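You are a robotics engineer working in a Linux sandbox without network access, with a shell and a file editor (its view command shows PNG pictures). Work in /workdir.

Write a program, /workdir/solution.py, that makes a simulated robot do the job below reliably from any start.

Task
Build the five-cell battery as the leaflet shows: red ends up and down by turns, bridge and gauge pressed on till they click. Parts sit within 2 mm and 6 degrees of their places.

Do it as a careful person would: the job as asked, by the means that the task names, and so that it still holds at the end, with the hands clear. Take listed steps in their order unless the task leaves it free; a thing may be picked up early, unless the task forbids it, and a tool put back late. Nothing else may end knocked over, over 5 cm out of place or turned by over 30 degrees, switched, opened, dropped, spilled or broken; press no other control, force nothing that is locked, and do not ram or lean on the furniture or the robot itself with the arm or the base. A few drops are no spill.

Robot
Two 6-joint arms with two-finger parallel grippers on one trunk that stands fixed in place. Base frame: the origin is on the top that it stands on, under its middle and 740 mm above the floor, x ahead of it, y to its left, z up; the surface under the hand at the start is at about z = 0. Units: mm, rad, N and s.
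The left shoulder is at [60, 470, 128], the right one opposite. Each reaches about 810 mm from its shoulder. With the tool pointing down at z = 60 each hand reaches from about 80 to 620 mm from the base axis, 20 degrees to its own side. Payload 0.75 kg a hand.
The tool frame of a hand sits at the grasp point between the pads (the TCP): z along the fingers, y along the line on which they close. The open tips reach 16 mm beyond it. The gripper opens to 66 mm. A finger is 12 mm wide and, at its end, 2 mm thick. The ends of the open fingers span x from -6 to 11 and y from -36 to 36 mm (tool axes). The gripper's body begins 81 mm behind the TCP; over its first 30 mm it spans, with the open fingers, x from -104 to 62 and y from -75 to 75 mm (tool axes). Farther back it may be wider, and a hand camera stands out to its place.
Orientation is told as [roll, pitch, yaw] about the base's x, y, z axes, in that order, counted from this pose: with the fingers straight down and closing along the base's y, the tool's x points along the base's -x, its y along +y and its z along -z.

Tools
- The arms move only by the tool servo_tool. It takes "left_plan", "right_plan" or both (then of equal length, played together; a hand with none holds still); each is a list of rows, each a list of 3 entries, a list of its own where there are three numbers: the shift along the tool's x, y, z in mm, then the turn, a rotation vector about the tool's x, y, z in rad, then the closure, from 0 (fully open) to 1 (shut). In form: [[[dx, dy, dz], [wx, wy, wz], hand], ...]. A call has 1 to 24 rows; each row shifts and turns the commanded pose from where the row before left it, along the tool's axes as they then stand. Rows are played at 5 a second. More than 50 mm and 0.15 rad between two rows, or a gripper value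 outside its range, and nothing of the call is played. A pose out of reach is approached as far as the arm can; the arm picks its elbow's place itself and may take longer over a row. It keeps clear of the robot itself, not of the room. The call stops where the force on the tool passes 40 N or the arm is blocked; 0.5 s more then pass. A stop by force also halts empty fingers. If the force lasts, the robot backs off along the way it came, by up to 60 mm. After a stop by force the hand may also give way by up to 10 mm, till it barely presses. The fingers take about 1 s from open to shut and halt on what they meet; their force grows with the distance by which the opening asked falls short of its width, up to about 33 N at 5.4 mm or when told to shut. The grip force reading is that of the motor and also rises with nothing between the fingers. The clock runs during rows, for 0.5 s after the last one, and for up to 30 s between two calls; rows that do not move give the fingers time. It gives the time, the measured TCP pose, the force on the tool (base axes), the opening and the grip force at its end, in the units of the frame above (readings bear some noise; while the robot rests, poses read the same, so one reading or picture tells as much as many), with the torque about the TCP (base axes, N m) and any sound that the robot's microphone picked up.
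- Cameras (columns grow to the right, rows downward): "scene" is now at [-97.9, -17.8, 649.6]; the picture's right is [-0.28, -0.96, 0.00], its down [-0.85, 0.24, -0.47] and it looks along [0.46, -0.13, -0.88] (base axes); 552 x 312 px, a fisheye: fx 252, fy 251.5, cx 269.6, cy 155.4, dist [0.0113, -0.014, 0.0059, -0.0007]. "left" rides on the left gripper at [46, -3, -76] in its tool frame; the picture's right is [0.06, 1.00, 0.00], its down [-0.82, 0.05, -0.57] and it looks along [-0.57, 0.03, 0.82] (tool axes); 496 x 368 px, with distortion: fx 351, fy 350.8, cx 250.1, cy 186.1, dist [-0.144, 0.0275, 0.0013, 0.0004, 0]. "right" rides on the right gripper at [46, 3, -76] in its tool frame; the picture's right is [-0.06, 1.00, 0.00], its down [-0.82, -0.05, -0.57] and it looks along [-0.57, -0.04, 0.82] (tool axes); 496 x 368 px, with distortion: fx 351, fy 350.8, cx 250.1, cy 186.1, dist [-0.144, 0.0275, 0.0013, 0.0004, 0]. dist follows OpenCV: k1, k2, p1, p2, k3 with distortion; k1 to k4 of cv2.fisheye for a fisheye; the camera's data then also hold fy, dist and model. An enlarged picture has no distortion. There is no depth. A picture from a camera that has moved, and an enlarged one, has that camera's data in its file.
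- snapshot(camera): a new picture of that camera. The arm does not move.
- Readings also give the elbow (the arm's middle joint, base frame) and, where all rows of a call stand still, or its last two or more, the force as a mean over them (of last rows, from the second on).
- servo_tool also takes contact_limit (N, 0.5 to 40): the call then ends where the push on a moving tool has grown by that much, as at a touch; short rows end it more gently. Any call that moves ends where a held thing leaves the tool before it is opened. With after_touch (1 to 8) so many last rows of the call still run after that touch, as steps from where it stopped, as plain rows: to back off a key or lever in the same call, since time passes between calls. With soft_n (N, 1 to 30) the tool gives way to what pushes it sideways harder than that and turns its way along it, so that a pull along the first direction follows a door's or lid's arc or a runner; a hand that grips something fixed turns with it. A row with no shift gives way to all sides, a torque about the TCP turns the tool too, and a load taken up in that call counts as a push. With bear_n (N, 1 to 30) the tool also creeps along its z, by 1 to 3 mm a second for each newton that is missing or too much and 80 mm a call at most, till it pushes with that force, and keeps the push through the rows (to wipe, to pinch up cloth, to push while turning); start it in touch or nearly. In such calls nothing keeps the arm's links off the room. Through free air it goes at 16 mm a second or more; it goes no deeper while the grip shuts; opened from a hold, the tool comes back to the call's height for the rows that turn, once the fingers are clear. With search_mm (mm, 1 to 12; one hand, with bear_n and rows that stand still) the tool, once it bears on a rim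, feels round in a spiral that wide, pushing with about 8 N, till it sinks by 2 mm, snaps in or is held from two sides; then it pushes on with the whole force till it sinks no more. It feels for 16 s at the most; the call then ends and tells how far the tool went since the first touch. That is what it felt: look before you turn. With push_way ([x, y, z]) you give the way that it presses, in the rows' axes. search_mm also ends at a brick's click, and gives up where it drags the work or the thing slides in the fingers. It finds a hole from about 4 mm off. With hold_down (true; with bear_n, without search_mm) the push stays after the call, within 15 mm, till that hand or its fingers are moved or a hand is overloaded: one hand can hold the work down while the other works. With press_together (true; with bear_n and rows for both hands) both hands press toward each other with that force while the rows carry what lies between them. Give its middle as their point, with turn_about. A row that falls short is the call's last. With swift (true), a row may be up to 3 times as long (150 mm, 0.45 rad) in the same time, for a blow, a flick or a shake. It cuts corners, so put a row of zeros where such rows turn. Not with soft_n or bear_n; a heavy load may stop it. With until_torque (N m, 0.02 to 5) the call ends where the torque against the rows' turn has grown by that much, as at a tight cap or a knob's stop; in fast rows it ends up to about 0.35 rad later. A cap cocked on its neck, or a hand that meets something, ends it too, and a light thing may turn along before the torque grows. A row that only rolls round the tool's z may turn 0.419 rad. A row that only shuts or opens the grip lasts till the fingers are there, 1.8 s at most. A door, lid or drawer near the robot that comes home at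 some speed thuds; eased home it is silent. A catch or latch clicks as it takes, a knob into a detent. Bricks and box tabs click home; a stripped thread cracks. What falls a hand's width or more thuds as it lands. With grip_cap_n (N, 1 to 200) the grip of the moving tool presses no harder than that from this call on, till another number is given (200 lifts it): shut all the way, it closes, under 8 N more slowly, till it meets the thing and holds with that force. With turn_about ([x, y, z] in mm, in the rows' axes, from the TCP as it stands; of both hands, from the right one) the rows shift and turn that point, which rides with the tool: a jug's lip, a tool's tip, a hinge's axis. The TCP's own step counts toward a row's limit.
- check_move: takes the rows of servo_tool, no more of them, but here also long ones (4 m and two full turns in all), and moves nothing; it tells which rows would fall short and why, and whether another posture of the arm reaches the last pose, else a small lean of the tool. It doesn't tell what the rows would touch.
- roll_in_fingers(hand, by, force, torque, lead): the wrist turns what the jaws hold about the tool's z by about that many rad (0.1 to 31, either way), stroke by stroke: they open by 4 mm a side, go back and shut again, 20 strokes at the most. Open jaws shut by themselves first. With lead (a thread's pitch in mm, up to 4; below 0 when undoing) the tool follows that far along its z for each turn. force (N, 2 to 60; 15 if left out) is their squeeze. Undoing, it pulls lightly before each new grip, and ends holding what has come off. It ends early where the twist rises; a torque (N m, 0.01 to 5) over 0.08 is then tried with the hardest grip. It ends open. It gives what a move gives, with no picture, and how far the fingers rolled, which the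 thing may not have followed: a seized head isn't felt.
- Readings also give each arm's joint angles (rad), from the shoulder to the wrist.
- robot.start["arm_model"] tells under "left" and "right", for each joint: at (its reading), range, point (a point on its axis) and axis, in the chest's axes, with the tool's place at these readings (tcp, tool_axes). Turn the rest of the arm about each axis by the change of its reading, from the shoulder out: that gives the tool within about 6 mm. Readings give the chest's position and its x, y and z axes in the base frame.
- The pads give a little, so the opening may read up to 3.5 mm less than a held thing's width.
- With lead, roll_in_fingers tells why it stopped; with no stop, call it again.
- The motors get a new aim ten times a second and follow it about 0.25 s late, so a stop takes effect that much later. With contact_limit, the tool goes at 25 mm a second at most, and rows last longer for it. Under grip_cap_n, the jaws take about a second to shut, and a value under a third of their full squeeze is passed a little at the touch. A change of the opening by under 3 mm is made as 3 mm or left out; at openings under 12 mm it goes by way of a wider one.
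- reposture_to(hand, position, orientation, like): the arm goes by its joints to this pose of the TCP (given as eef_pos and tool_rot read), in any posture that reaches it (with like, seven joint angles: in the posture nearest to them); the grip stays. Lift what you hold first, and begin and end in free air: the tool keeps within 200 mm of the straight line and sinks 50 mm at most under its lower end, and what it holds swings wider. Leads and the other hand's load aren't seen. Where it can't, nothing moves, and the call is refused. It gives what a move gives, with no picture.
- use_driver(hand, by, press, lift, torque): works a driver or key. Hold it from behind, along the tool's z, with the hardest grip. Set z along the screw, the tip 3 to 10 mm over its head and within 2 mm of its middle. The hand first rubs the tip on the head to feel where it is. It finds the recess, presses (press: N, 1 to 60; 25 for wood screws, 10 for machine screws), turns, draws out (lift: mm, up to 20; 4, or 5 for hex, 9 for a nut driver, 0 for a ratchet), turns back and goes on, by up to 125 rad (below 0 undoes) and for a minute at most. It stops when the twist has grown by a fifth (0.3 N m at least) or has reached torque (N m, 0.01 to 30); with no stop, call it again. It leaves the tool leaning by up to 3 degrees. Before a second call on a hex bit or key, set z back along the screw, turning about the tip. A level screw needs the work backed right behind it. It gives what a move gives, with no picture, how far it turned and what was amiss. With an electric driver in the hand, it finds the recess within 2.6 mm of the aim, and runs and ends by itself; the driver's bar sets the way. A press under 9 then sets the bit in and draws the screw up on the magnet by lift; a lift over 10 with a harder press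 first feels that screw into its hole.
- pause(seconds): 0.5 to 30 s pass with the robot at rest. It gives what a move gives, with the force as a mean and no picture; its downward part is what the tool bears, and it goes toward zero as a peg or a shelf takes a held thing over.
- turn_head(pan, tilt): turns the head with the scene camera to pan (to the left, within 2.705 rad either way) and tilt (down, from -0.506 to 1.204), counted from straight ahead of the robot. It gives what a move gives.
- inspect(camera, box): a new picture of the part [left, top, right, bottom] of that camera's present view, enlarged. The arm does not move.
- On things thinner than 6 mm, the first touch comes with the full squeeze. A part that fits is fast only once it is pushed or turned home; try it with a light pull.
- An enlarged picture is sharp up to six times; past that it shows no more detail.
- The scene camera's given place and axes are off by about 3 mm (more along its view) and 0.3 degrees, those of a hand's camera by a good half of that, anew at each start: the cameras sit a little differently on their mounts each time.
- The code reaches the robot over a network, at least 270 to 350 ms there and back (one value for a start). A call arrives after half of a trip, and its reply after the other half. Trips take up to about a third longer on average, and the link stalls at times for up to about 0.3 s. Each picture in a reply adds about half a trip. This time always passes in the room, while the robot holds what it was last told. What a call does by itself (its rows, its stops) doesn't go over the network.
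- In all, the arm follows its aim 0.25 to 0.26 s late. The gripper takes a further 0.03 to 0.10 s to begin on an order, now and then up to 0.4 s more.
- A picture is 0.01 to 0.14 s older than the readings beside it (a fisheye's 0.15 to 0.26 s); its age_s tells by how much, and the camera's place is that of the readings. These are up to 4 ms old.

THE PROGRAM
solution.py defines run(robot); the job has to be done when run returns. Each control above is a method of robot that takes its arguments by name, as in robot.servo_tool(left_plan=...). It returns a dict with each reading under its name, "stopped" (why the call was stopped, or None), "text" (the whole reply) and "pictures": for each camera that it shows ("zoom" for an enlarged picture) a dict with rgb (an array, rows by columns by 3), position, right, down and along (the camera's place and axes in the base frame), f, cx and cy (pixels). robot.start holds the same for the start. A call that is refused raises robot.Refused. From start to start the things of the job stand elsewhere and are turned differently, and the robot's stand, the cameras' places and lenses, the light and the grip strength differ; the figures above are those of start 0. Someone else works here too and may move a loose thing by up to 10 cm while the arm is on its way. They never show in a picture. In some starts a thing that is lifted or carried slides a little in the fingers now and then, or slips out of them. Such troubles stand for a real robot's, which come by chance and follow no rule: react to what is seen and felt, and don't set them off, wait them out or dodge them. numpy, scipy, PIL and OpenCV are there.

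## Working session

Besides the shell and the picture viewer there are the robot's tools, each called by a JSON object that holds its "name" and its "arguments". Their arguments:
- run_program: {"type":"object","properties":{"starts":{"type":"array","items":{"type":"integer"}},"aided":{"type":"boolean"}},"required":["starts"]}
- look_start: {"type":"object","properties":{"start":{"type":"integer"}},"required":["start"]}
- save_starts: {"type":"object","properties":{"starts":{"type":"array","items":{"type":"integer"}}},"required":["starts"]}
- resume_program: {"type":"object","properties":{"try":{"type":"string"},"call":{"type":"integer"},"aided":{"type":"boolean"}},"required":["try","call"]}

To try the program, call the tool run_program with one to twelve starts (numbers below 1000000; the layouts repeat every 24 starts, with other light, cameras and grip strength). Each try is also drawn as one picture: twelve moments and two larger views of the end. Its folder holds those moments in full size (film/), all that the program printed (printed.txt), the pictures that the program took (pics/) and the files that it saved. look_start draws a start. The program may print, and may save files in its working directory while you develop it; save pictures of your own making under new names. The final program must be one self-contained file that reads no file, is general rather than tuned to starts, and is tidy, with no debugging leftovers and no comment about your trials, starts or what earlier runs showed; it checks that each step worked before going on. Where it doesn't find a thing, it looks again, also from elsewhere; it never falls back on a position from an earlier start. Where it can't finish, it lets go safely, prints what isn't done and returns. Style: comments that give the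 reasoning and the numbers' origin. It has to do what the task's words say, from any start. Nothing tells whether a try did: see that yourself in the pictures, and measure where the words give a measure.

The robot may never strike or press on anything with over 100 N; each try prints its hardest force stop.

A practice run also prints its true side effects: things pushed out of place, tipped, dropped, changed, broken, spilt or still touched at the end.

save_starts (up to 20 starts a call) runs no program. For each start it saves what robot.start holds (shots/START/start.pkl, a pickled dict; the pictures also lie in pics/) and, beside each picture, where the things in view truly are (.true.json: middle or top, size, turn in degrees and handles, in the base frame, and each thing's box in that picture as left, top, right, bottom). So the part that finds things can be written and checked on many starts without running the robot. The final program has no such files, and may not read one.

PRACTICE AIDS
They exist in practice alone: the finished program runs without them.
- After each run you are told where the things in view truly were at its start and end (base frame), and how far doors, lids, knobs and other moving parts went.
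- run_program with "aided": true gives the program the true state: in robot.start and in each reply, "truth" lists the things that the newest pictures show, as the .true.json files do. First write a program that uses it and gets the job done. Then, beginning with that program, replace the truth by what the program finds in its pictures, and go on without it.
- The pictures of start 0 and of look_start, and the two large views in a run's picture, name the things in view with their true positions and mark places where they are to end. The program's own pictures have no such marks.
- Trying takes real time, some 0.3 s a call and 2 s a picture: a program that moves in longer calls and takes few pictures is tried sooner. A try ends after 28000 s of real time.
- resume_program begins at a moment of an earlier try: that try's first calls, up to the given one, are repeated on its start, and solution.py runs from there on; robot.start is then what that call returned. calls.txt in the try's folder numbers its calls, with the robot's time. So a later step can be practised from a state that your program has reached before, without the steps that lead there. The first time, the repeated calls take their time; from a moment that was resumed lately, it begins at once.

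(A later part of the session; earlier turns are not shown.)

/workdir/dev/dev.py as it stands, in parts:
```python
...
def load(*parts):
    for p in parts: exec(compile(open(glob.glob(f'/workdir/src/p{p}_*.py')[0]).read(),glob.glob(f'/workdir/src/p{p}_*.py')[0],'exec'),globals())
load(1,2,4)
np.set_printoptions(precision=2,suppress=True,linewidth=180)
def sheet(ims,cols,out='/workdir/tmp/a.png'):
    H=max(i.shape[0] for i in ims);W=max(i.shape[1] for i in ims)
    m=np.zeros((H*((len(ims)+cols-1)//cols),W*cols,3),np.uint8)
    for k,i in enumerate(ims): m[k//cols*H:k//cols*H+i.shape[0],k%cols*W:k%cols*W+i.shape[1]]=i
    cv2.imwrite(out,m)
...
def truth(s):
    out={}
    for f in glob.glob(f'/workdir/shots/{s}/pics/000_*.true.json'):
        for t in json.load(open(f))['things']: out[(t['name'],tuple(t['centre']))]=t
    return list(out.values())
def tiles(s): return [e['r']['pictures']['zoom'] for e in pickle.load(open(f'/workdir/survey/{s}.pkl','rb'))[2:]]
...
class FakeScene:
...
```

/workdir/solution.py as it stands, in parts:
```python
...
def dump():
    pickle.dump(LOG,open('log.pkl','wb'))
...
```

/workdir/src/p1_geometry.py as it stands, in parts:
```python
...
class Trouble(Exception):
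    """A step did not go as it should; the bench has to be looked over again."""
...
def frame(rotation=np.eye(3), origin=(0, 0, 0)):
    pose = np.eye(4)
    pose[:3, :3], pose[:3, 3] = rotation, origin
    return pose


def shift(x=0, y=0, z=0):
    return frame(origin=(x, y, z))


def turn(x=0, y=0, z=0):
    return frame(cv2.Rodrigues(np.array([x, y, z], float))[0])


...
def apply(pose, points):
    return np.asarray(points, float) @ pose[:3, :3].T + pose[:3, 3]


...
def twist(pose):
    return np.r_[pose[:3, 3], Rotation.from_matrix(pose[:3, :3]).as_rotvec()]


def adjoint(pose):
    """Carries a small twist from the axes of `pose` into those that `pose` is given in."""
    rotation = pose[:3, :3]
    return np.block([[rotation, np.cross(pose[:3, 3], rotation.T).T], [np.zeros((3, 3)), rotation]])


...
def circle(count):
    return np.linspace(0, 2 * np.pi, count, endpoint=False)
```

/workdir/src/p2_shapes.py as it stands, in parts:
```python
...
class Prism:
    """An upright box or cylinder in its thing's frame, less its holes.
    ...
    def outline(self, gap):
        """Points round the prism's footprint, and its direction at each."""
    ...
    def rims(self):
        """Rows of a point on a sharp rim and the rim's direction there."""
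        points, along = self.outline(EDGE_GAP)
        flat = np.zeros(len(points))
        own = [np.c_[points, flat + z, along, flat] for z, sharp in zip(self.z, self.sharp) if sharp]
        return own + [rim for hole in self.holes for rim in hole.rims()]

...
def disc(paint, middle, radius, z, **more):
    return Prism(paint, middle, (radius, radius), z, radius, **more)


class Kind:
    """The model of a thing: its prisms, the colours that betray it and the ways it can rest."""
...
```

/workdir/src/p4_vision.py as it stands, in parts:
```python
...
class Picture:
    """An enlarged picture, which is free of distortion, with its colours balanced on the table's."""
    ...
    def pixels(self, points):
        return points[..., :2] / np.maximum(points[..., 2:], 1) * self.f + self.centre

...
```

View /workdir/tmp/a.png

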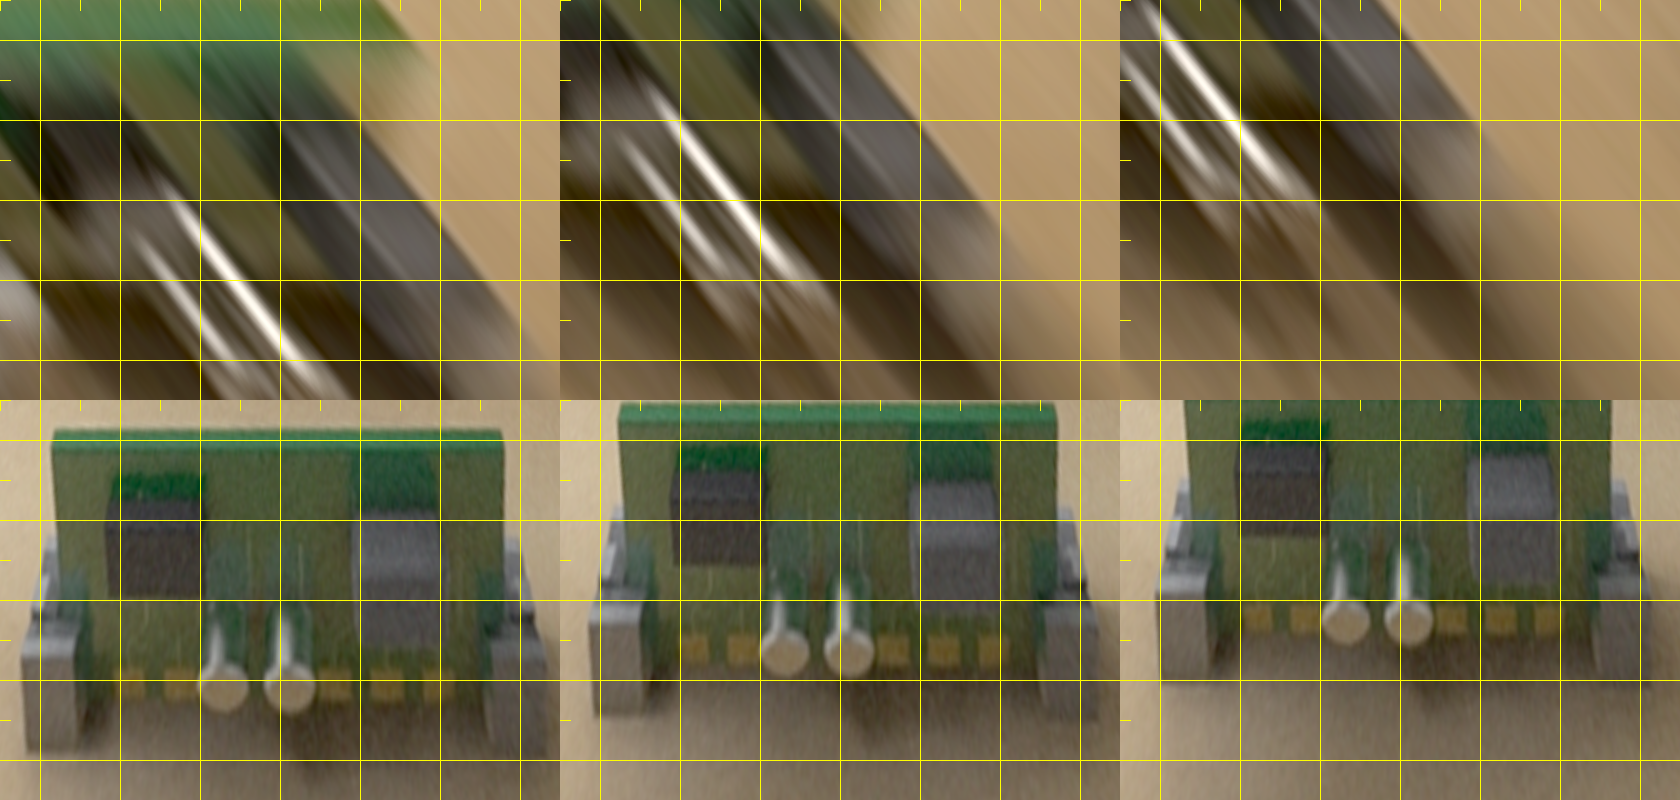

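View /workdir/tmp/b.png

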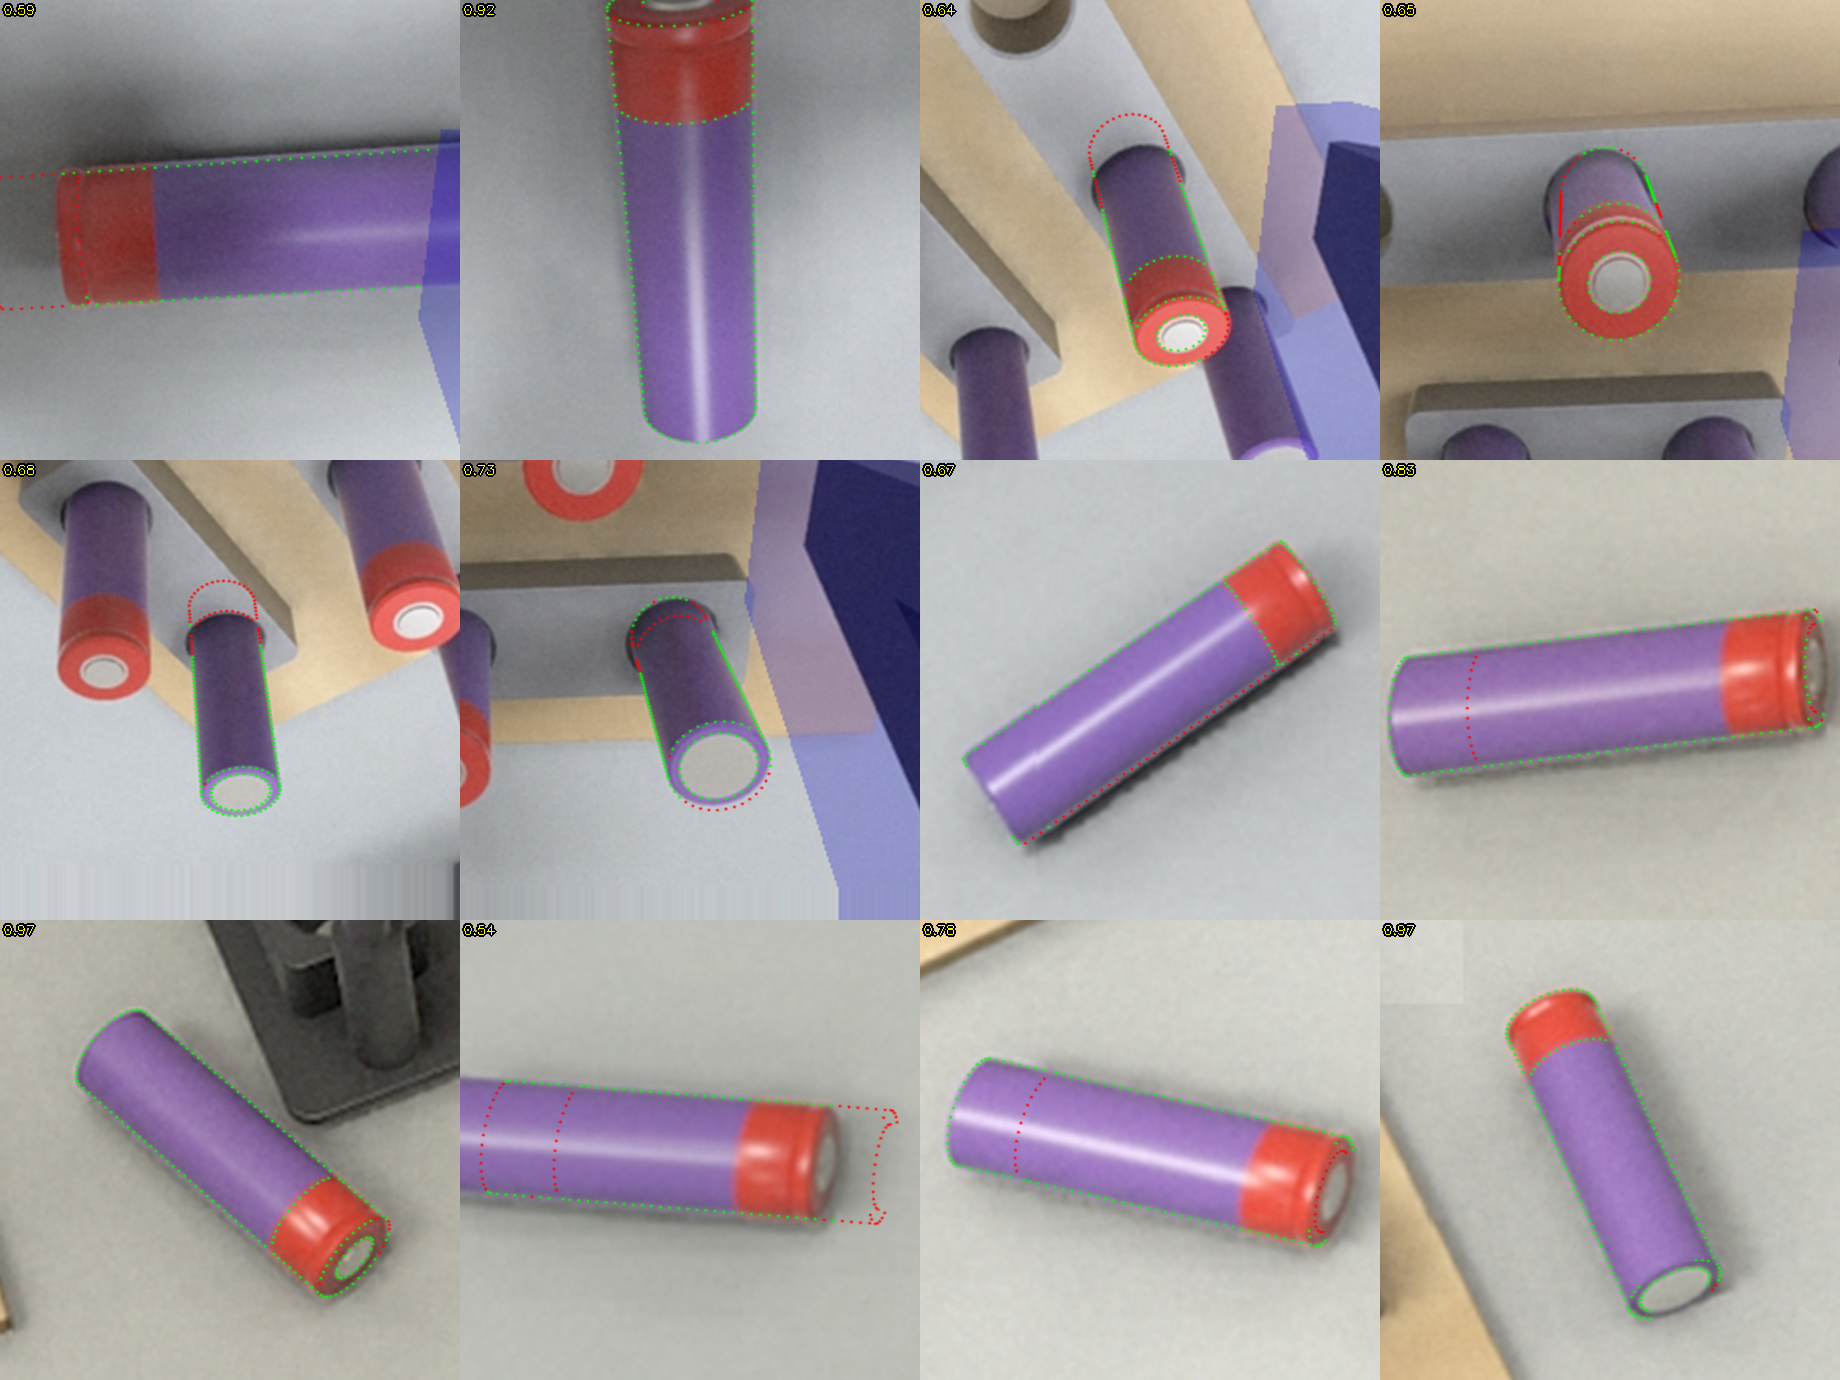

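```bash
cd /workdir; cat > src/p5_arm.py <<'EOF'
# ---------------------------------------------------------------- the arm

# The right arm's sizes and joint ranges, as robot.start["arm_model"] gives them (its third joint is fixed).
SHOULDER, UPPER_ARM, FOREARM, WRIST = np.array([60., -470., 128.]), np.array([60., 0., 300.]), 300., 199.8
# The ranges are cut by 0.1 rad to leave room for corrections; the wrist's bend keeps off its singularity at 0.
LOWEST, HIGHEST = np.array([-2.95, -1.7, 0.35, -2.95, 0.3, -2.95]), np.array([2.95, 1.12, 3.0, 2.95, 2.1, 2.95])
DOWN = turn(y=np.pi)                # the tool's axes when its roll, pitch and yaw are 0
WIDE = 66.                          # the gripper's full opening


def links(joints):
    """The frames after the six joints, the last of them moved out to the TCP."""
    waist = frame(origin=SHOULDER) @ turn(z=joints[0])
    upper = waist @ turn(y=joints[1])
    fore = upper @ shift(*UPPER_ARM) @ turn(y=joints[2])
    rolled = fore @ shift(z=FOREARM) @ turn(z=joints[3])
    bent = rolled @ turn(y=joints[4])
    return waist, upper, fore, rolled, bent, bent @ turn(z=joints[5]) @ shift(z=WRIST)


def tool_pose(joints):
    return links(joints)[-1]


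def tool_slopes(joints):
    """The tool's twist per radian of each joint."""
    frames = links(joints)
    return np.array([adjoint(inv(frames[-1]) @ link)[:, axis] for link, axis in zip(frames, (5, 4, 4, 5, 4, 5))]).T


def joints_for(tool):
    """The elbow-up joint angles for a pose of the tool; beyond its reach the arm is stretched toward it."""
    wrist = apply(tool, (0, 0, -WRIST)) - SHOULDER
    upper, crook = np.linalg.norm(UPPER_ARM), np.arctan2(UPPER_ARM[0], UPPER_ARM[2])
    bend = np.arccos(np.clip((wrist @ wrist - upper ** 2 - FOREARM ** 2) / (2 * upper * FOREARM), -1, 1))
    lean = np.arctan2(np.hypot(*wrist[:2]), wrist[2]) - np.arctan2(FOREARM * np.sin(bend), upper + FOREARM * np.cos(bend))
    waist = np.arctan2(wrist[1], wrist[0])
    rest = inv(turn(z=waist) @ turn(y=lean + bend)) @ tool
    return np.array([waist, lean - crook, bend + crook, np.arctan2(rest[1, 2], rest[0, 2]),
                     np.arccos(np.clip(rest[2, 2], -1, 1)), np.arctan2(rest[2, 1], -rest[2, 0])])


def in_range(joints):
    return (joints > LOWEST).all() and (joints < HIGHEST).all()


def read_tool(reply):
    return frame(Rotation.from_euler("xyz", reply["right_tool_rot"]).as_matrix(), reply["right_eef_pos"]) @ DOWN


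def stride(before, after):
    """The move between two sets of joint angles, in rows of the longest kind (50 mm, 0.15 rad) less a margin."""
    move = twist(inv(tool_pose(before)) @ tool_pose(after))
    return max(np.linalg.norm(move[:3]) / 48, np.linalg.norm(move[3:]) / 0.144)


def paced(way, pace):
    """Rows along a list of joint angles, at `pace` of the top speed, gentle at both ends."""
    gone = np.cumsum([0] + [stride(a, b) + 1e-9 for a, b in zip(way, way[1:])])
    count = int(gone[-1] / pace + 2)
    speed = np.minimum(1, np.minimum(np.arange(count) + 0.7, count - 0.3 - np.arange(count)) / 2)
    marks = np.cumsum(speed) / speed.sum() * gone[-1]
    return list(np.array([np.interp(marks, gone, joint) for joint in np.transpose(way)]).T)


class Arm:
    """Drives the right arm by its joint readings, making up for the joints' sag and friction.

    A joint that turns comes to rest at its aim, plus its sag, less its drag in the way it turned.
    Both are learned after every free move, starting from what is usual for this arm.
    """

    def __init__(self, robot):
        self.robot = robot
        self.note(robot.start)
        self.aim, self.closure = self.joints, 0.
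        self.sag, self.drag = np.zeros(6), np.array([3, 17, 11, 4, 5, 4]) * 1e-3
        self.doubt = np.array([np.diag([8e-3, 0.3 * drag]) ** 2 for drag in self.drag])

    def note(self, reply):
        self.reply, self.joints, self.opening = reply, joints_for(read_tool(reply)), reply["right_grip_width"]

    def play(self, aims, **options):
        """Send joint aims as rows; a step that is too long for one row is split."""
        rows = []
        for aim in aims:
            for between in np.linspace(self.aim, aim, int(1.03 * stride(self.aim, aim)) + 2)[1:]:
                move = twist(inv(tool_pose(self.aim)) @ tool_pose(between))
                rows.append([move[:3].tolist(), move[3:].tolist(), self.closure])
                self.aim = between
        for part in np.array_split(np.arange(len(rows)), -(-len(rows) // 24)):
            self.note(self.robot.servo_tool(right_plan=[rows[k] for k in part], **options))
            if self.reply["stopped"]:
                self.aim = self.joints
                raise Trouble(f"the arm stopped: {self.reply['stopped']}")

    def follow(self, rows, opening=None, free=True):
        """Move through these joint readings, one a row; `free` says that nothing is touched on the way."""
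        if opening is not None:
            self.closure = 1 - float(opening) / WIDE
        trail = [self.joints] * 3 + rows
        # A joint has to be led by its whole drag as soon as it is to turn by 2 mrad.
        ways = [np.clip((row - earlier) / 2e-3, -1, 1) for row, earlier in zip(rows, trail)]
        aims = [row - self.sag + way * self.drag for row, way in zip(rows, ways)]
        self.play(aims + aims[-1:])
        self.doubt[:, 0, 0] += (1e-3 + 8e-3 * min(1, np.linalg.norm(rows[-1] - trail[0]))) ** 2
        for j in np.flatnonzero(abs(ways[-1]) == 1) if free else ():
            weights = np.array([1, -ways[-1][j]])
            gain = self.doubt[j] @ weights / (weights @ self.doubt[j] @ weights + 2e-3 ** 2)
            self.sag[j], self.drag[j] = (self.sag[j], self.drag[j]) + gain * (self.joints[j] - rows[-1][j])
            self.doubt[j] -= np.outer(gain, weights @ self.doubt[j])

    def grip(self, opening):
        """Work the fingers alone, and wait for them."""
        self.closure = 1 - float(opening) / WIDE
        self.play([self.aim] * 2)


EOF
cat src/p1_* src/p5_* > solution.py; cat >> solution.py <<'EOF'
import pickle
def run(robot):
    LOG=[]
    print(robot.reposture_to(hand='left',position=[330,430,260],orientation=[0,0,0],like=[0,0,0,1.6,0,1.6,0])['text'][:400])
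    robot.turn_head(pan=-0.5,tilt=1.0)
    arm=Arm(robot)
    def go(T,opening=None,pace=.85):
        q=joints_for(T); assert in_range(q),q
        arm.follow(paced(np.linspace(arm.joints,q,12),pace),opening)
        e=twist(inv(T)@read_tool(arm.reply)); LOG.append(dict(tag='go',q=q,got=arm.joints,aim=arm.aim,sag=arm.sag.copy(),drag=arm.drag.copy(),e=T[:3,:3]@e[:3],t=arm.reply['time']))
    s=robot.snapshot(camera='scene')['pictures']['scene']
    P=np.array([230,-200,250.]); d=P-s['position']; d/=np.linalg.norm(d); h=np.cross([0,0,1],d); h/=np.linalg.norm(h); z=np.cross(h,d); z*=-np.sign(z[2])
    go(shift(260,-260,300)@DOWN)
    for y,ws in ((d,(66,)),(h,(66,20)),(-d,(20,))):
        T=frame(np.array([np.cross(y,z),y,z]).T,P)
        if not in_range(joints_for(T)): print('skip',joints_for(T)); continue
        go(T)
        for w in ws:
            arm.grip(w); print(w,arm.opening,arm.reply['time'])
            for back,half in ((20,30),(90,70)):
                c=(P-back*z-s['position']); x=np.array([c@s['right'],c@s['down']]); r=np.hypot(*x); u=np.array([s['cx'],s['cy']])+s['f']*np.arctan2(r,c@s['along'])*x/r
                LOG.append(dict(tag='grip',pic=robot.inspect(camera='scene',box=[float(v) for v in (*(u-half),*(u+half))])['pictures']['zoom'],T=read_tool(arm.reply),w=arm.opening))
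    go(shift(260,-260,300)@DOWN,66)
    rng=np.random.default_rng(1)
    for k in range(7):
        T=shift(rng.uniform(200,330),rng.uniform(-420,-60),125)@turn(z=rng.uniform(-1,1.5))@DOWN
        go(shift(z=40)@T)
        for hgt in (10,4,1.5,1.5,1.5,-20): go(shift(z=hgt)@T,pace=.25)
    pickle.dump(LOG,open('log.pkl','wb'))
EOF
```

```text
(no output)
```

{"name": "run_program", "arguments": {"starts": [5]}}

```text
start 5: the program ran to its end; ended at 116 s after 69 calls; force stops 0; side effects: none; picture: runs/011_start5/film.png
truly, at the start (base frame, mm): cell holder middle [335.0, -146.0, 39.0], turned -8.0 degrees; green protection card middle [233.0, -365.0, 25.0], turned -90.0 degrees; purple lithium cell middle [231.0, 6.0, 15.0], turned 170.0 degrees; purple lithium cell middle [262.0, 60.0, 39.0], turned -90.0 degrees; purple lithium cell middle [336.0, -55.0, 15.0], turned 163.0 degrees; purple lithium cell middle [318.0, 35.0, 39.0], turned -90.0 degrees; purple lithium cell middle [262.0, -40.0, 39.0], turned -90.0 degrees; orange cell spacer middle [295.0, -405.0, 11.0], turned -90.0 degrees; orange contact bridge middle [358.0, -405.0, 18.0], turned -90.0 degrees; charge gauge module middle [195.0, -458.0, 9.0], turned -97.0 degrees; cell rack board middle [290.0, 10.0, 11.0], turned -90.0 degrees; battery leaflet middle [546.0, -289.0, 133.0], turned -91.0 degrees; pack parts board middle [300.0, -405.0, 10.0], turned -90.0 degrees; blue workshop t-shirt middle [328.0, 308.0, 44.0], its own corners (two of the hem, then the upper outer ends) [[422.0, 316.0, 4.0], [318.0, 288.0, 2.0], [408.0, 436.0, 12.0], [397.0, 248.0, 1.0]], the middle of its top edge [217.0, 340.0, 4.0], 12% lying open
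truly, at the end (base frame, mm): cell holder middle [335.0, -146.0, 39.0], turned -8.0 degrees; green protection card middle [233.0, -365.0, 25.0], turned -90.0 degrees; purple lithium cell middle [231.0, 6.0, 15.0], turned 170.0 degrees; purple lithium cell middle [262.0, 60.0, 39.0], turned -90.0 degrees; purple lithium cell middle [336.0, -55.0, 15.0], turned 163.0 degrees; purple lithium cell middle [318.0, 35.0, 39.0], turned -90.0 degrees; purple lithium cell middle [262.0, -40.0, 39.0], turned -90.0 degrees; orange cell spacer middle [295.0, -405.0, 11.0], turned -90.0 degrees; orange contact bridge middle [358.0, -405.0, 18.0], turned -90.0 degrees; charge gauge module middle [195.0, -458.0, 9.0], turned -97.0 degrees; pack parts board middle [300.0, -405.0, 10.0], turned -90.0 degrees; blue workshop t-shirt middle [328.0, 308.0, 44.0], its own corners (two of the hem, then the upper outer ends) [[422.0, 316.0, 4.0], [318.0, 288.0, 2.0], [408.0, 436.0, 12.0], [397.0, 248.0, 1.0]], the middle of its top edge [217.0, 340.0, 4.0], 12% lying open; battery leaflet middle [546.0, -289.0, 133.0], turned -91.0 degrees; cell rack board middle [290.0, 10.0, 11.0], turned -90.0 degrees; yellow test lead middle [305.0, 739.0, 3.0]; lamp test box middle [485.0, 735.0, 48.0], turned -90.0 degrees
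time: 2.6
left_eef_pos: [332.9, 428.1, 253.0]
left_tool_rot: [0.003, 0.028, -0.002]
left_wrist_force: [2.9, -0.2, 2.3]
left_moment: [-0.01, 0.1, 0.02]
left_grip_width: 65.9
left_grasp_force: 0.1
left_joint angles: [0.152, -0.255, 0.0, 1.761, 0.002, 1.663, 0.15]
left_elbow: [41.9, 472.9, 432.9]
right_eef_pos: [364.4, -313.3, 277.6]
right_tool_rot: [-0.002, 0.011, 0.002]
right_wrist_force: [-0.1, 0.
66 65.9 12.7
66 65.9 18.9
20 20.6 21.8
20 20.6 28.0
```

```bash
cd /workdir/dev; cat > grip1.py <<'EOF'
from dev import *
L=pickle.load(open('/workdir/runs/011_start5/log.pkl','rb'))
np.set_printoptions(precision=1)
for e in [e for e in L if e['tag']=='go'][:33]: print(f"{e['t']:5.1f}",e['e'],(e['got']-e['q'])*1e3,'sag',e['sag']*1e3,'drag',e['drag']*1e3)
ims=[]
for e in L:
    if e['tag']!='grip': continue
    pic=Picture(e['pic']); T=inv(pic.pose)@e['T']; side=abs(T[:3,1]@T[:3,3])>abs(T[:3,0]@T[:3,3])
    big=pic.f<1500; k=2.2 if big else 5; hu=125 if big else 55; z0=-215 if big else -85
    a,b=np.meshgrid(np.arange(550)/k-hu,np.arange(550)/k+z0)
    P=np.stack([a,0*a,b] if side else [0*a,a,b],-1)
    im=cv2.remap((255*(pic.rgb/255)**.5).astype(np.uint8)[:,:,::-1],np.float32(pic.pixels(apply(T,P))),None,cv2.INTER_CUBIC)
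    g=im.copy(); st=20 if big else 10
    for x in range(-200,201,st): cv2.line(g,(int((x+hu)*k),0),(int((x+hu)*k),550),(0,0,255) if x==0 else (0,255,255),1)
    for z in range(-240,60,st): cv2.line(g,(0,int((z-z0)*k)),(550,int((z-z0)*k)),(0,0,255) if z==0 else (0,255,255),1)
    im=cv2.addWeighted(im,.7,g,.3,0); cv2.putText(im,f"{'x' if side else 'y'} w={e['w']} grid {st}",(3,14),0,.5,(255,0,0),2); ims.append(im)
sheet(ims,4)
EOF
python3 grip1.py
```

```text
  6.6 [-0.8 -1.  -3. ] [ 4.3  0.3 10.  -6.9 -0.2  6.8] sag [ 4.1  0.2  8.6 -6.5 -0.2  6.4] drag [ 3.  17.1 10.   3.9  5.   3.9]
 11.5 [1.9 0.1 0.2] [-2.4  2.8 -5.7 -2.  -0.1 -7.3] sag [ 1.8  2.3  3.2 -8.4 -0.2 -0.6] drag [ 2.9 16.4 10.   4.   5.   3.9]
 17.6 [ 1.6  0.6 -0.5] [-1.8  4.  -3.3  0.4 -1.9 -3.6] sag [ 1.8  2.3  3.2 -8.4 -0.2 -3.9] drag [ 2.9 16.4 10.   4.   5.   3.8]
 26.7 [ 0.8 -0.2 -0.2] [-2.7 -0.4  1.   0.6 -2.3  8.2] sag [ 1.8  2.3  3.2 -8.4 -0.2  4. ] drag [ 2.9 16.4 10.   4.   5.   3.8]
 32.7 [0.2 1.4 1.6] [ 3.  -1.5 -3.9 -0.2 -4.4 -2.1] sag [ 4.7  0.9 -0.4 -8.6 -4.5  2. ] drag [ 2.9 16.3  9.7  4.   4.9  3.9]
 35.2 [ 2.9 -0.1 -3.7] [-6.4 12.2 -5.8  1.4  2.5 -2.1] sag [-1.4 10.9 -5.9 -8.6 -2.2 -0. ] drag [ 2.9 14.5  9.7  4.   4.9  3.9]
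 37.1 [-0.9 -1.9 -0.9] [-0.5 -3.1  7.7  0.8  0.3  3.8] sag [-1.7  9.  -1.7 -8.6 -2.  -0. ] drag [ 2.9 14.6  6.9  4.   4.9  3.9]
 38.5 [-0.2 -0.3  0.7] [ 0.1 -0.4 -1.8  0.3  4.2 -2.6] sag [-1.7  8.8 -2.5 -8.6  0.1 -1.7] drag [ 2.9 14.6  7.2  4.   4.9  3.5]
 40.0 [-0.  -0.5 -0.1] [-1.3 -1.6  2.7  2.  -1.5  2.6] sag [-1.7  8.2 -1.4 -8.6 -0.6 -0.5] drag [ 2.9 14.7  6.9  4.   4.9  3.2]
 41.5 [-0.8 -0.3 -0.2] [ 3.6 -1.4  2.8 -5.1 -0.6  4.2] sag [ -1.7   8.2  -0.2 -13.4  -0.6   1.2] drag [ 2.9 14.7  7.7  4.   4.9  3.7]
 42.9 [-1.4  1.   1.4] [ 3.1 -0.4 -4.1  2.   4.2  0. ] sag [  0.2   8.2  -1.7 -12.4  -0.6   1.2] drag [ 3.2 14.7  7.1  3.6  4.9  3.7]
 44.6 [ 0.5  0.  -0.1] [-1.9  2.  -2.7  2.4  2.4 -0.2] sag [ -0.8   9.4  -3.  -11.1   1.    1.2] drag [ 3.1 14.7  7.4  3.8  4.9  3.7]
 47.3 [-2.6  1.3  0.4] [ 2.5 -9.8  9.   9.  -6.2  2.8] sag [  1.6   1.1   5.5 -11.1  -4.7   3.8] drag [ 3.2 13.5  7.4  3.8  5.2  3.7]
 49.2 [0.6 0.9 1.1] [-4.  -2.5 -1.1  9.3 -3.3 -6.8] sag [-1.1 -0.3  4.8 -2.3 -6.7 -0.6] drag [ 3.1 14.3  7.4  3.8  4.6  3.7]
 50.7 [0.1 0.3 0.7] [ 0.8 -0.  -2.4 -0.   2.5  3.1] sag [-0.6 -0.3  3.5 -2.3 -5.6  1. ] drag [ 3.1 14.3  7.4  3.8  4.8  3.3]
 52.2 [0.2 0.5 0.2] [ 1.8  0.  -0.7 -1.  -1.   4.5] sag [-0.6 -0.3  3.2 -2.3 -6.   2.9] drag [ 3.1 14.3  7.4  3.8  4.7  3.6]
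 53.7 [-0.5 -0.4  0.3] [ -1.6   0.4  -1.5   2.5   5.5 -11.2] sag [-0.6 -0.3  3.2 -2.3 -6.  -1.5] drag [ 3.1 14.3  7.4  3.8  4.7  3.2]
 55.1 [0.2 0.  0.2] [-0.2  0.3 -1.   0.   0.7 -0.9] sag [-0.6 -0.3  3.2 -2.3 -5.6 -1.9] drag [ 3.1 14.3  7.4  3.8  4.7  3.3]
 56.8 [0.1 0.1 0. ] [ 0.8  2.1 -2.4 -0.9  3.   0.5] sag [-0.6  1.   1.7 -2.3 -4.  -1.9] drag [ 3.1 14.3  7.4  3.8  4.8  3.3]
 58.8 [-1.   0.1 -1.6] [ 1.6  0.7  4.7  0.9 -2.6  5.4] sag [ 0.7  1.6  5.3 -2.3 -5.9  2.5] drag [ 3.  14.4  7.7  3.8  5.   3.3]
 60.7 [1.2 0.1 1.3] [-3.3  1.4 -6.1  2.   4.2 -4. ] sag [ 0.7  2.4  1.6 -2.3 -3.4 -0.1] drag [ 3.  14.2  8.2  3.8  5.5  3.3]
 62.1 [-0.3 -0.3 -0.1] [ 1.4 -2.1  2.7 -2.7 -1.9  4.3] sag [ 1.7  1.4  2.9 -4.6 -4.4  2.1] drag [ 3.  14.3  8.1  3.8  5.4  3. ]
 63.6 [-0.3  0.3 -0.2] [-2.9 -1.2  2.1  7.2 -2.9 -4.5] sag [ 1.7  0.9  3.8 -0.8 -5.6  0.2] drag [ 3.  14.3  8.   2.9  5.3  2.8]
 65.1 [ 0.4 -0.6  0.6] [ 0.5 -1.4 -0.6 -4.7  1.2  4.1] sag [ 2.   0.9  3.5 -2.8 -5.1  1.9] drag [ 3.  14.3  7.9  2.6  5.1  2.6]
 66.5 [ 0.3 -0.2  0.7] [ 0.5 -1.3 -1.  -2.7  1.   3.4] sag [ 2.   0.9  3.5 -3.9 -5.1  3.3] drag [ 3.  14.3  7.9  2.8  5.1  2.7]
 68.2 [0.5 0.1 0.5] [ 0.4  1.  -3.  -2.1  2.6  1.3] sag [ 2.   1.5  1.8 -5.  -3.6  4. ] drag [ 3.  14.3  8.1  2.9  5.2  2.8]
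 70.5 [ 1.  -1.5 -1.6] [-4.   2.3  2.8 -0.6  1.4 -2.5] sag [-1.8  3.6  4.3 -5.  -2.3  1.6] drag [ 3.  14.3  8.1  2.9  5.2  2.8]
 72.3 [-0.9  0.6 -0. ] [ 7.8  1.7 -2.1 -8.9  2.  11.9] sag [ 3.3  4.8  3.  -5.  -1.1  9.4] drag [ 3.  14.3  8.2  2.9  5.3  2.8]
 73.8 [ 1.4 -0.2 -1.2] [ 0.6  1.4  2.5 -8.3 -5.9  4.7] sag [  3.6   5.5   4.2 -12.7  -3.9  11.8] drag [ 3.1 14.3  8.1  2.9  5.2  3. ]
 75.2 [ 0.4 -0.7 -0.6] [-1.  -1.6  4.1 -1.5 -3.9 -7.2] sag [  3.6   5.5   6.  -13.6  -5.6   8.7] drag [ 3.1 14.3  8.1  2.9  5.1  2.8]
 76.7 [-0.4 -0.3  0.1] [-1.3 -1.8  1.9  3.7 -0.8 -6.2] sag [  3.6   5.5   6.8 -13.6  -6.    6.1] drag [ 3.1 14.3  8.2  2.9  5.2  3.1]
 78.2 [0.2 1.3 1.8] [-1.3 -1.5 -4.5  4.4  0.2  0.6] sag [  3.6   5.5   6.8 -11.3  -6.    6.3] drag [ 3.1 14.3  8.2  3.3  5.2  3.1]
 79.9 [ 1.1 -0.1  1.1] [-1.3 -1.9 -1.5 -3.1  0.7  3.3] sag [  3.6   4.2   5.9 -13.   -5.6   6.3] drag [ 3.1 14.3  8.3  3.2  5.2  3.1]
```

View /workdir/tmp/a.png

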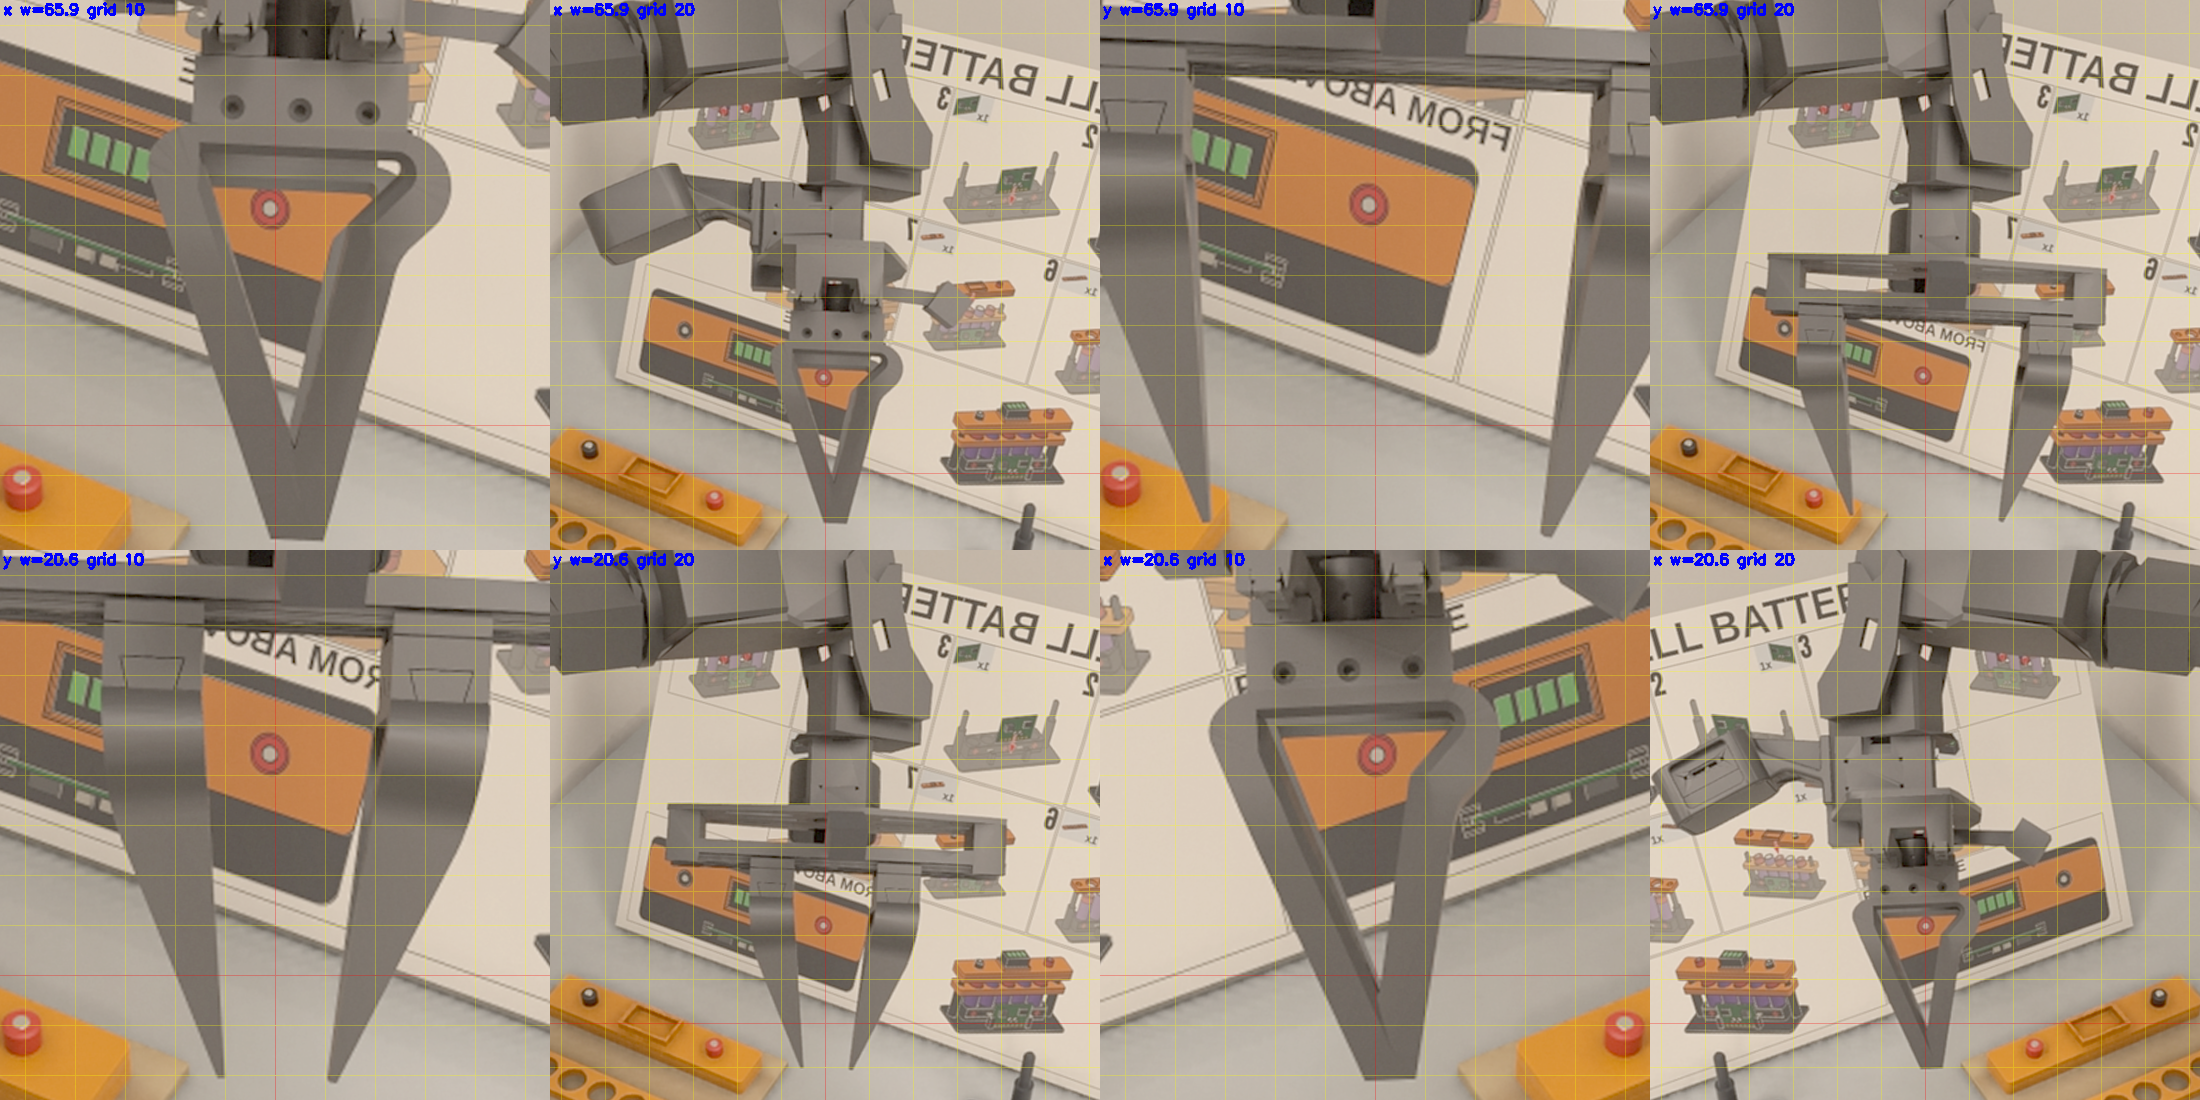

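```bash
cd /workdir; cat > src/p3_models.py <<'EOF'
# ---------------------------------------------------------------- the things, as measured in close-ups

# In the finished battery all these frames are parallel: x along the row of cells, the card on the -y side.
SOCKETS = [(24 * k, 0) for k in range(-2, 3)]
POSTS = [(-72, 0), (72, 0)]
BASE_TOP = 6                        # of the two wooden boards and of the holder's plate
BEVEL = 0.7                         # their lower edges show this far above the table
UPPER_RIM, NO_RIM = (False, True), (False, False)
UPRIGHT, OVERTURNED = np.eye(4), turn(x=np.pi)
ON_ITS_SIDE = turn(x=np.pi / 2), turn(x=-np.pi / 2)

HOLDER = Kind("holder", [BLACK], [
    Prism(BLACK, (0, -8), (82, 30), (BEVEL, BASE_TOP), 5),
    Prism(BLACK, (0, 0), (62, 14), (BASE_TOP, 26), 3,
          [disc(None, at, radius, z, rims=UPPER_RIM) for radius, z in ((11, (24.6, 26)), (9.5, (BASE_TOP, 24.6)))
           for at in SOCKETS]),
    *[disc(METAL, at, 5, (BASE_TOP, 6.3), rims=UPPER_RIM) for at in SOCKETS],
    *[disc(BLACK, at, 6.4, (BASE_TOP, 48.3)) for at in POSTS],
    *[disc(BLACK, at, 3.9, (48.3, 77), rims=NO_RIM) for at in POSTS],
    *[Prism(BLACK, (x, -28), (3.2, 4), (BASE_TOP, 24.6)) for x in (-28.25, 28.25)]])
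CARD = Kind("card", [GREEN], [
    Prism(GREEN, (0, 0), (28, 0.8), (-19, 19)),
    Prism(BLACK, (-15.1, -1.8), (5.9, 1), (4, 12.3)),
    Prism(BLACK, (14.5, -2.9), (5.5, 2.1), (1, 11)),
    *[Prism(METAL, (x, -2.9), (2.6, 2.1), (-5.5, 0), 2, rims=NO_RIM) for x in (-6.7, 1.2)]],
    (UPRIGHT, *ON_ITS_SIDE))
CELL = Kind("cell", [PURPLE, RED], [
    disc(PURPLE, (0, 0), 9, (-32.2, 19.9)),
    disc(RED, (0, 0), 9, (19.9, 32.1), rims=UPPER_RIM),
    disc(METAL, (0, 0), 4.6, (32.1, 32.3), rims=UPPER_RIM),
    disc(METAL, (0, 0), 6.8, (-32.3, -32.2), rims=(True, False))],
    (UPRIGHT, OVERTURNED, ON_ITS_SIDE[0]))
SPACER = Kind("spacer", [ORANGE], [
    Prism(ORANGE, (0, 0), (80, 14), (-4, 4), 4,
          [disc(None, at, 10, (-4, 4)) for at in SOCKETS] + [disc(None, at, 4.5, (-4, 4)) for at in POSTS])])
BRIDGE = Kind("bridge", [ORANGE], [
    Prism(ORANGE, (0, 0), (82, 16), (-6.6, 7), 4),
    Prism(ORANGE, (0, 0), (19.8, 11.6), (7, 12.2), 0, [Prism(None, (0, 0), (17.5, 9.4), (7, 12.2))]),
    *[disc(paint, (x, 0), 5.8, (7, 15.5)) for paint, x in ((RED, -52), (BLACK, 52))],
    *[disc(METAL, (x, 0), 2.4, (15.5, 15.7), rims=UPPER_RIM) for x in (-52, 52)]],
    (UPRIGHT, OVERTURNED, *ON_ITS_SIDE))
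GAUGE = Kind("gauge", [BLACK, GREEN], [
    Prism(BLACK, (0, 0), (17, 8.9), (-8.7, 8.7), 1),
    *[Prism(GREEN, (6.85 * k, 0), (2.75, 4.7), (8.7, 8.8), rims=UPPER_RIM) for k in (-1.5, -0.5, 0.5, 1.5)]],
    (UPRIGHT, ON_ITS_SIDE[0], OVERTURNED, turn(y=np.pi / 2)))
RACK = Kind("rack", [WOOD], [
    Prism(WOOD, (0, 0), (80, 65), (BEVEL, BASE_TOP)),
    *[Prism(GREY, (0, y), (xs[-1] + 16.5, 14), (BASE_TOP, 21.7), 4,
            [disc(None, (x, y), 10.2, (BASE_TOP, 21.7), rims=UPPER_RIM) for x in xs])
      for y, xs in ((-28, (-50, 0, 50)), (28, (-25, 25)))]])
BOARD = Kind("parts board", [WOOD], [
    Prism(WOOD, (0, 0), (95, 85), (BEVEL, BASE_TOP)),
    *[Prism(GREY, (x, -67), (3.2, 4), (BASE_TOP, 20)) for x in (-68.3, -11.7)]])
LEAFLET = Kind("leaflet", [PAPER], [Prism(PAPER, (0, 0), (210, 160), (-3, 0))], (turn(x=np.radians(55)),))
ARM_BASE = Kind("arm's base", [], [disc(BLACK, (0, 0), radius, (0, top)) for radius, top in ((106, 18), (72, 80), (50, 150))])


EOF
cat >> src/p5_arm.py <<'EOF'
def slab(*sections):
    """Corners of a solid between two rectangles, each given as z, two x and two y."""
    return np.array([(x, y, z) for z, xs, ys in sections for x, y in product(xs, ys)], float)


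def finger(side, opening):
    """A finger's three pieces in the tool's frame: a wedge, thin at the tip, whose pad leans back a little."""
    sections = [(z, xs, side * (opening / 2 + np.array(ys))) for z, xs, ys in (
        (16, (-3, 8), (0, 2)), (-30, (-19, 24), (3, 23)), (-52, (-28, 33), (5, 28)), (-75, (-20, 25), (6, 28)))]
    return [slab(*pair) for pair in zip(sections, sections[1:])]


def block(xs, ys, zs):
    return slab(*[(z, xs, ys) for z in zs])


# The finger rail, the camera, the bracket opposite it and the wrist, in the tool's frame.
HAND = [block((-24, 32), (-75, 75), (-75, -104)), block((32, 62), (-11, 11), (-68, -92)),
        block((-108, -20), (-26, 26), (-98, -150)), block((-42, 42), (-42, 42), (-104, -235))]


def studded(piece, gap):
    """Points on the faces of a piece, about `gap` apart."""
    corners = piece.reshape(2, 2, 2, 3)
    counts = [2 + int(np.linalg.norm(np.diff(corners, axis=k), axis=3).max() / gap) for k in range(3)]
    shares = [np.linspace((1, 0), (0, 1), count) for count in counts]
    outer = np.ones(counts, bool)
    outer[1:-1, 1:-1, 1:-1] = False
    return np.einsum("ai,bj,ck,ijkx->abcx", *shares, corners)[outer]


EOF
cd dev; sed -i 's/^load(1,2,4)/load(1,2,3,4,5)/' dev.py; cat > chk1.py <<'EOF'
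from dev import *
def draw(im,pic,T,P,col=(0,255,0),k=1):
    for uv in pic.pixels(apply(T,P)): cv2.circle(im,tuple(np.clip(uv*k,-1e4,1e4).astype(int).tolist()),1,col,-1)
ims=[]
for s in (0,9):
    fs=FakeScene(s); pic=Picture(fs.at((120,-500,30),60)); im=(255*(pic.rgb/255)**.5).astype(np.uint8)[:,:,::-1].copy(); C=inv(pic.pose)
    draw(im,pic,C@shift(60,-470,0),np.array([(*p,z) for q in ARM_BASE.prisms for p in q.outline(8)[0] for z in q.z[1:]]))
    for y in (-600,-650,-700): draw(im,pic,C,[(x,y,0) for x in range(0,700,6)],(255,0,0))
    ims.append(im)
for s in (0,8,9,21):
    pic=Picture(tiles(s)[0]); im=pic.rgb[:,:,::-1].copy(); C=inv(pic.pose)
    for y in (-600,-650,-700): draw(im,pic,C,[(x,y,0) for x in range(0,700,14)],(255,0,0))
    for x in (0,600,700): draw(im,pic,C,[(x,y,0) for y in range(-700,500,14)],(255,0,0))
    for t in truth(s):
        if 'leaflet' in t['name']: draw(im,pic,C@shift(*t['centre'])@turn(z=np.radians(t['yaw']))@LEAFLET.rests[0],LEAFLET.rims[::8,:3])
    ims.append(im)
L=pickle.load(open('/workdir/runs/005_start0/log.pkl','rb'))
for n in (151,153,155,157):
    d=L[n]['r']['pictures']['right']; r=L[n-1]['r']; K=np.array([[d['f'],0,d['cx']],[0,d['fy'],d['cy']],[0,0,1]]); d=dict(d,rgb=cv2.undistort(d['rgb'],K,np.array(d['dist'])))
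    pic=Picture(d); T=inv(pic.pose)@read_tool(r); im=(255*(pic.rgb/255)**.5).astype(np.uint8)[:,:,::-1].copy()
    for sd in (1,-1):
        for p in finger(sd,r['right_grip_width']): cv2.polylines(im,[cv2.convexHull(pic.pixels(apply(T,p)).astype(np.int32))],True,(0,255,0))
    ims.append(im); print(r['right_grip_width'])
sheet(ims,4)
EOF
python3 chk1.py
```

```text
65.9
33.0
18.1
2.0
```

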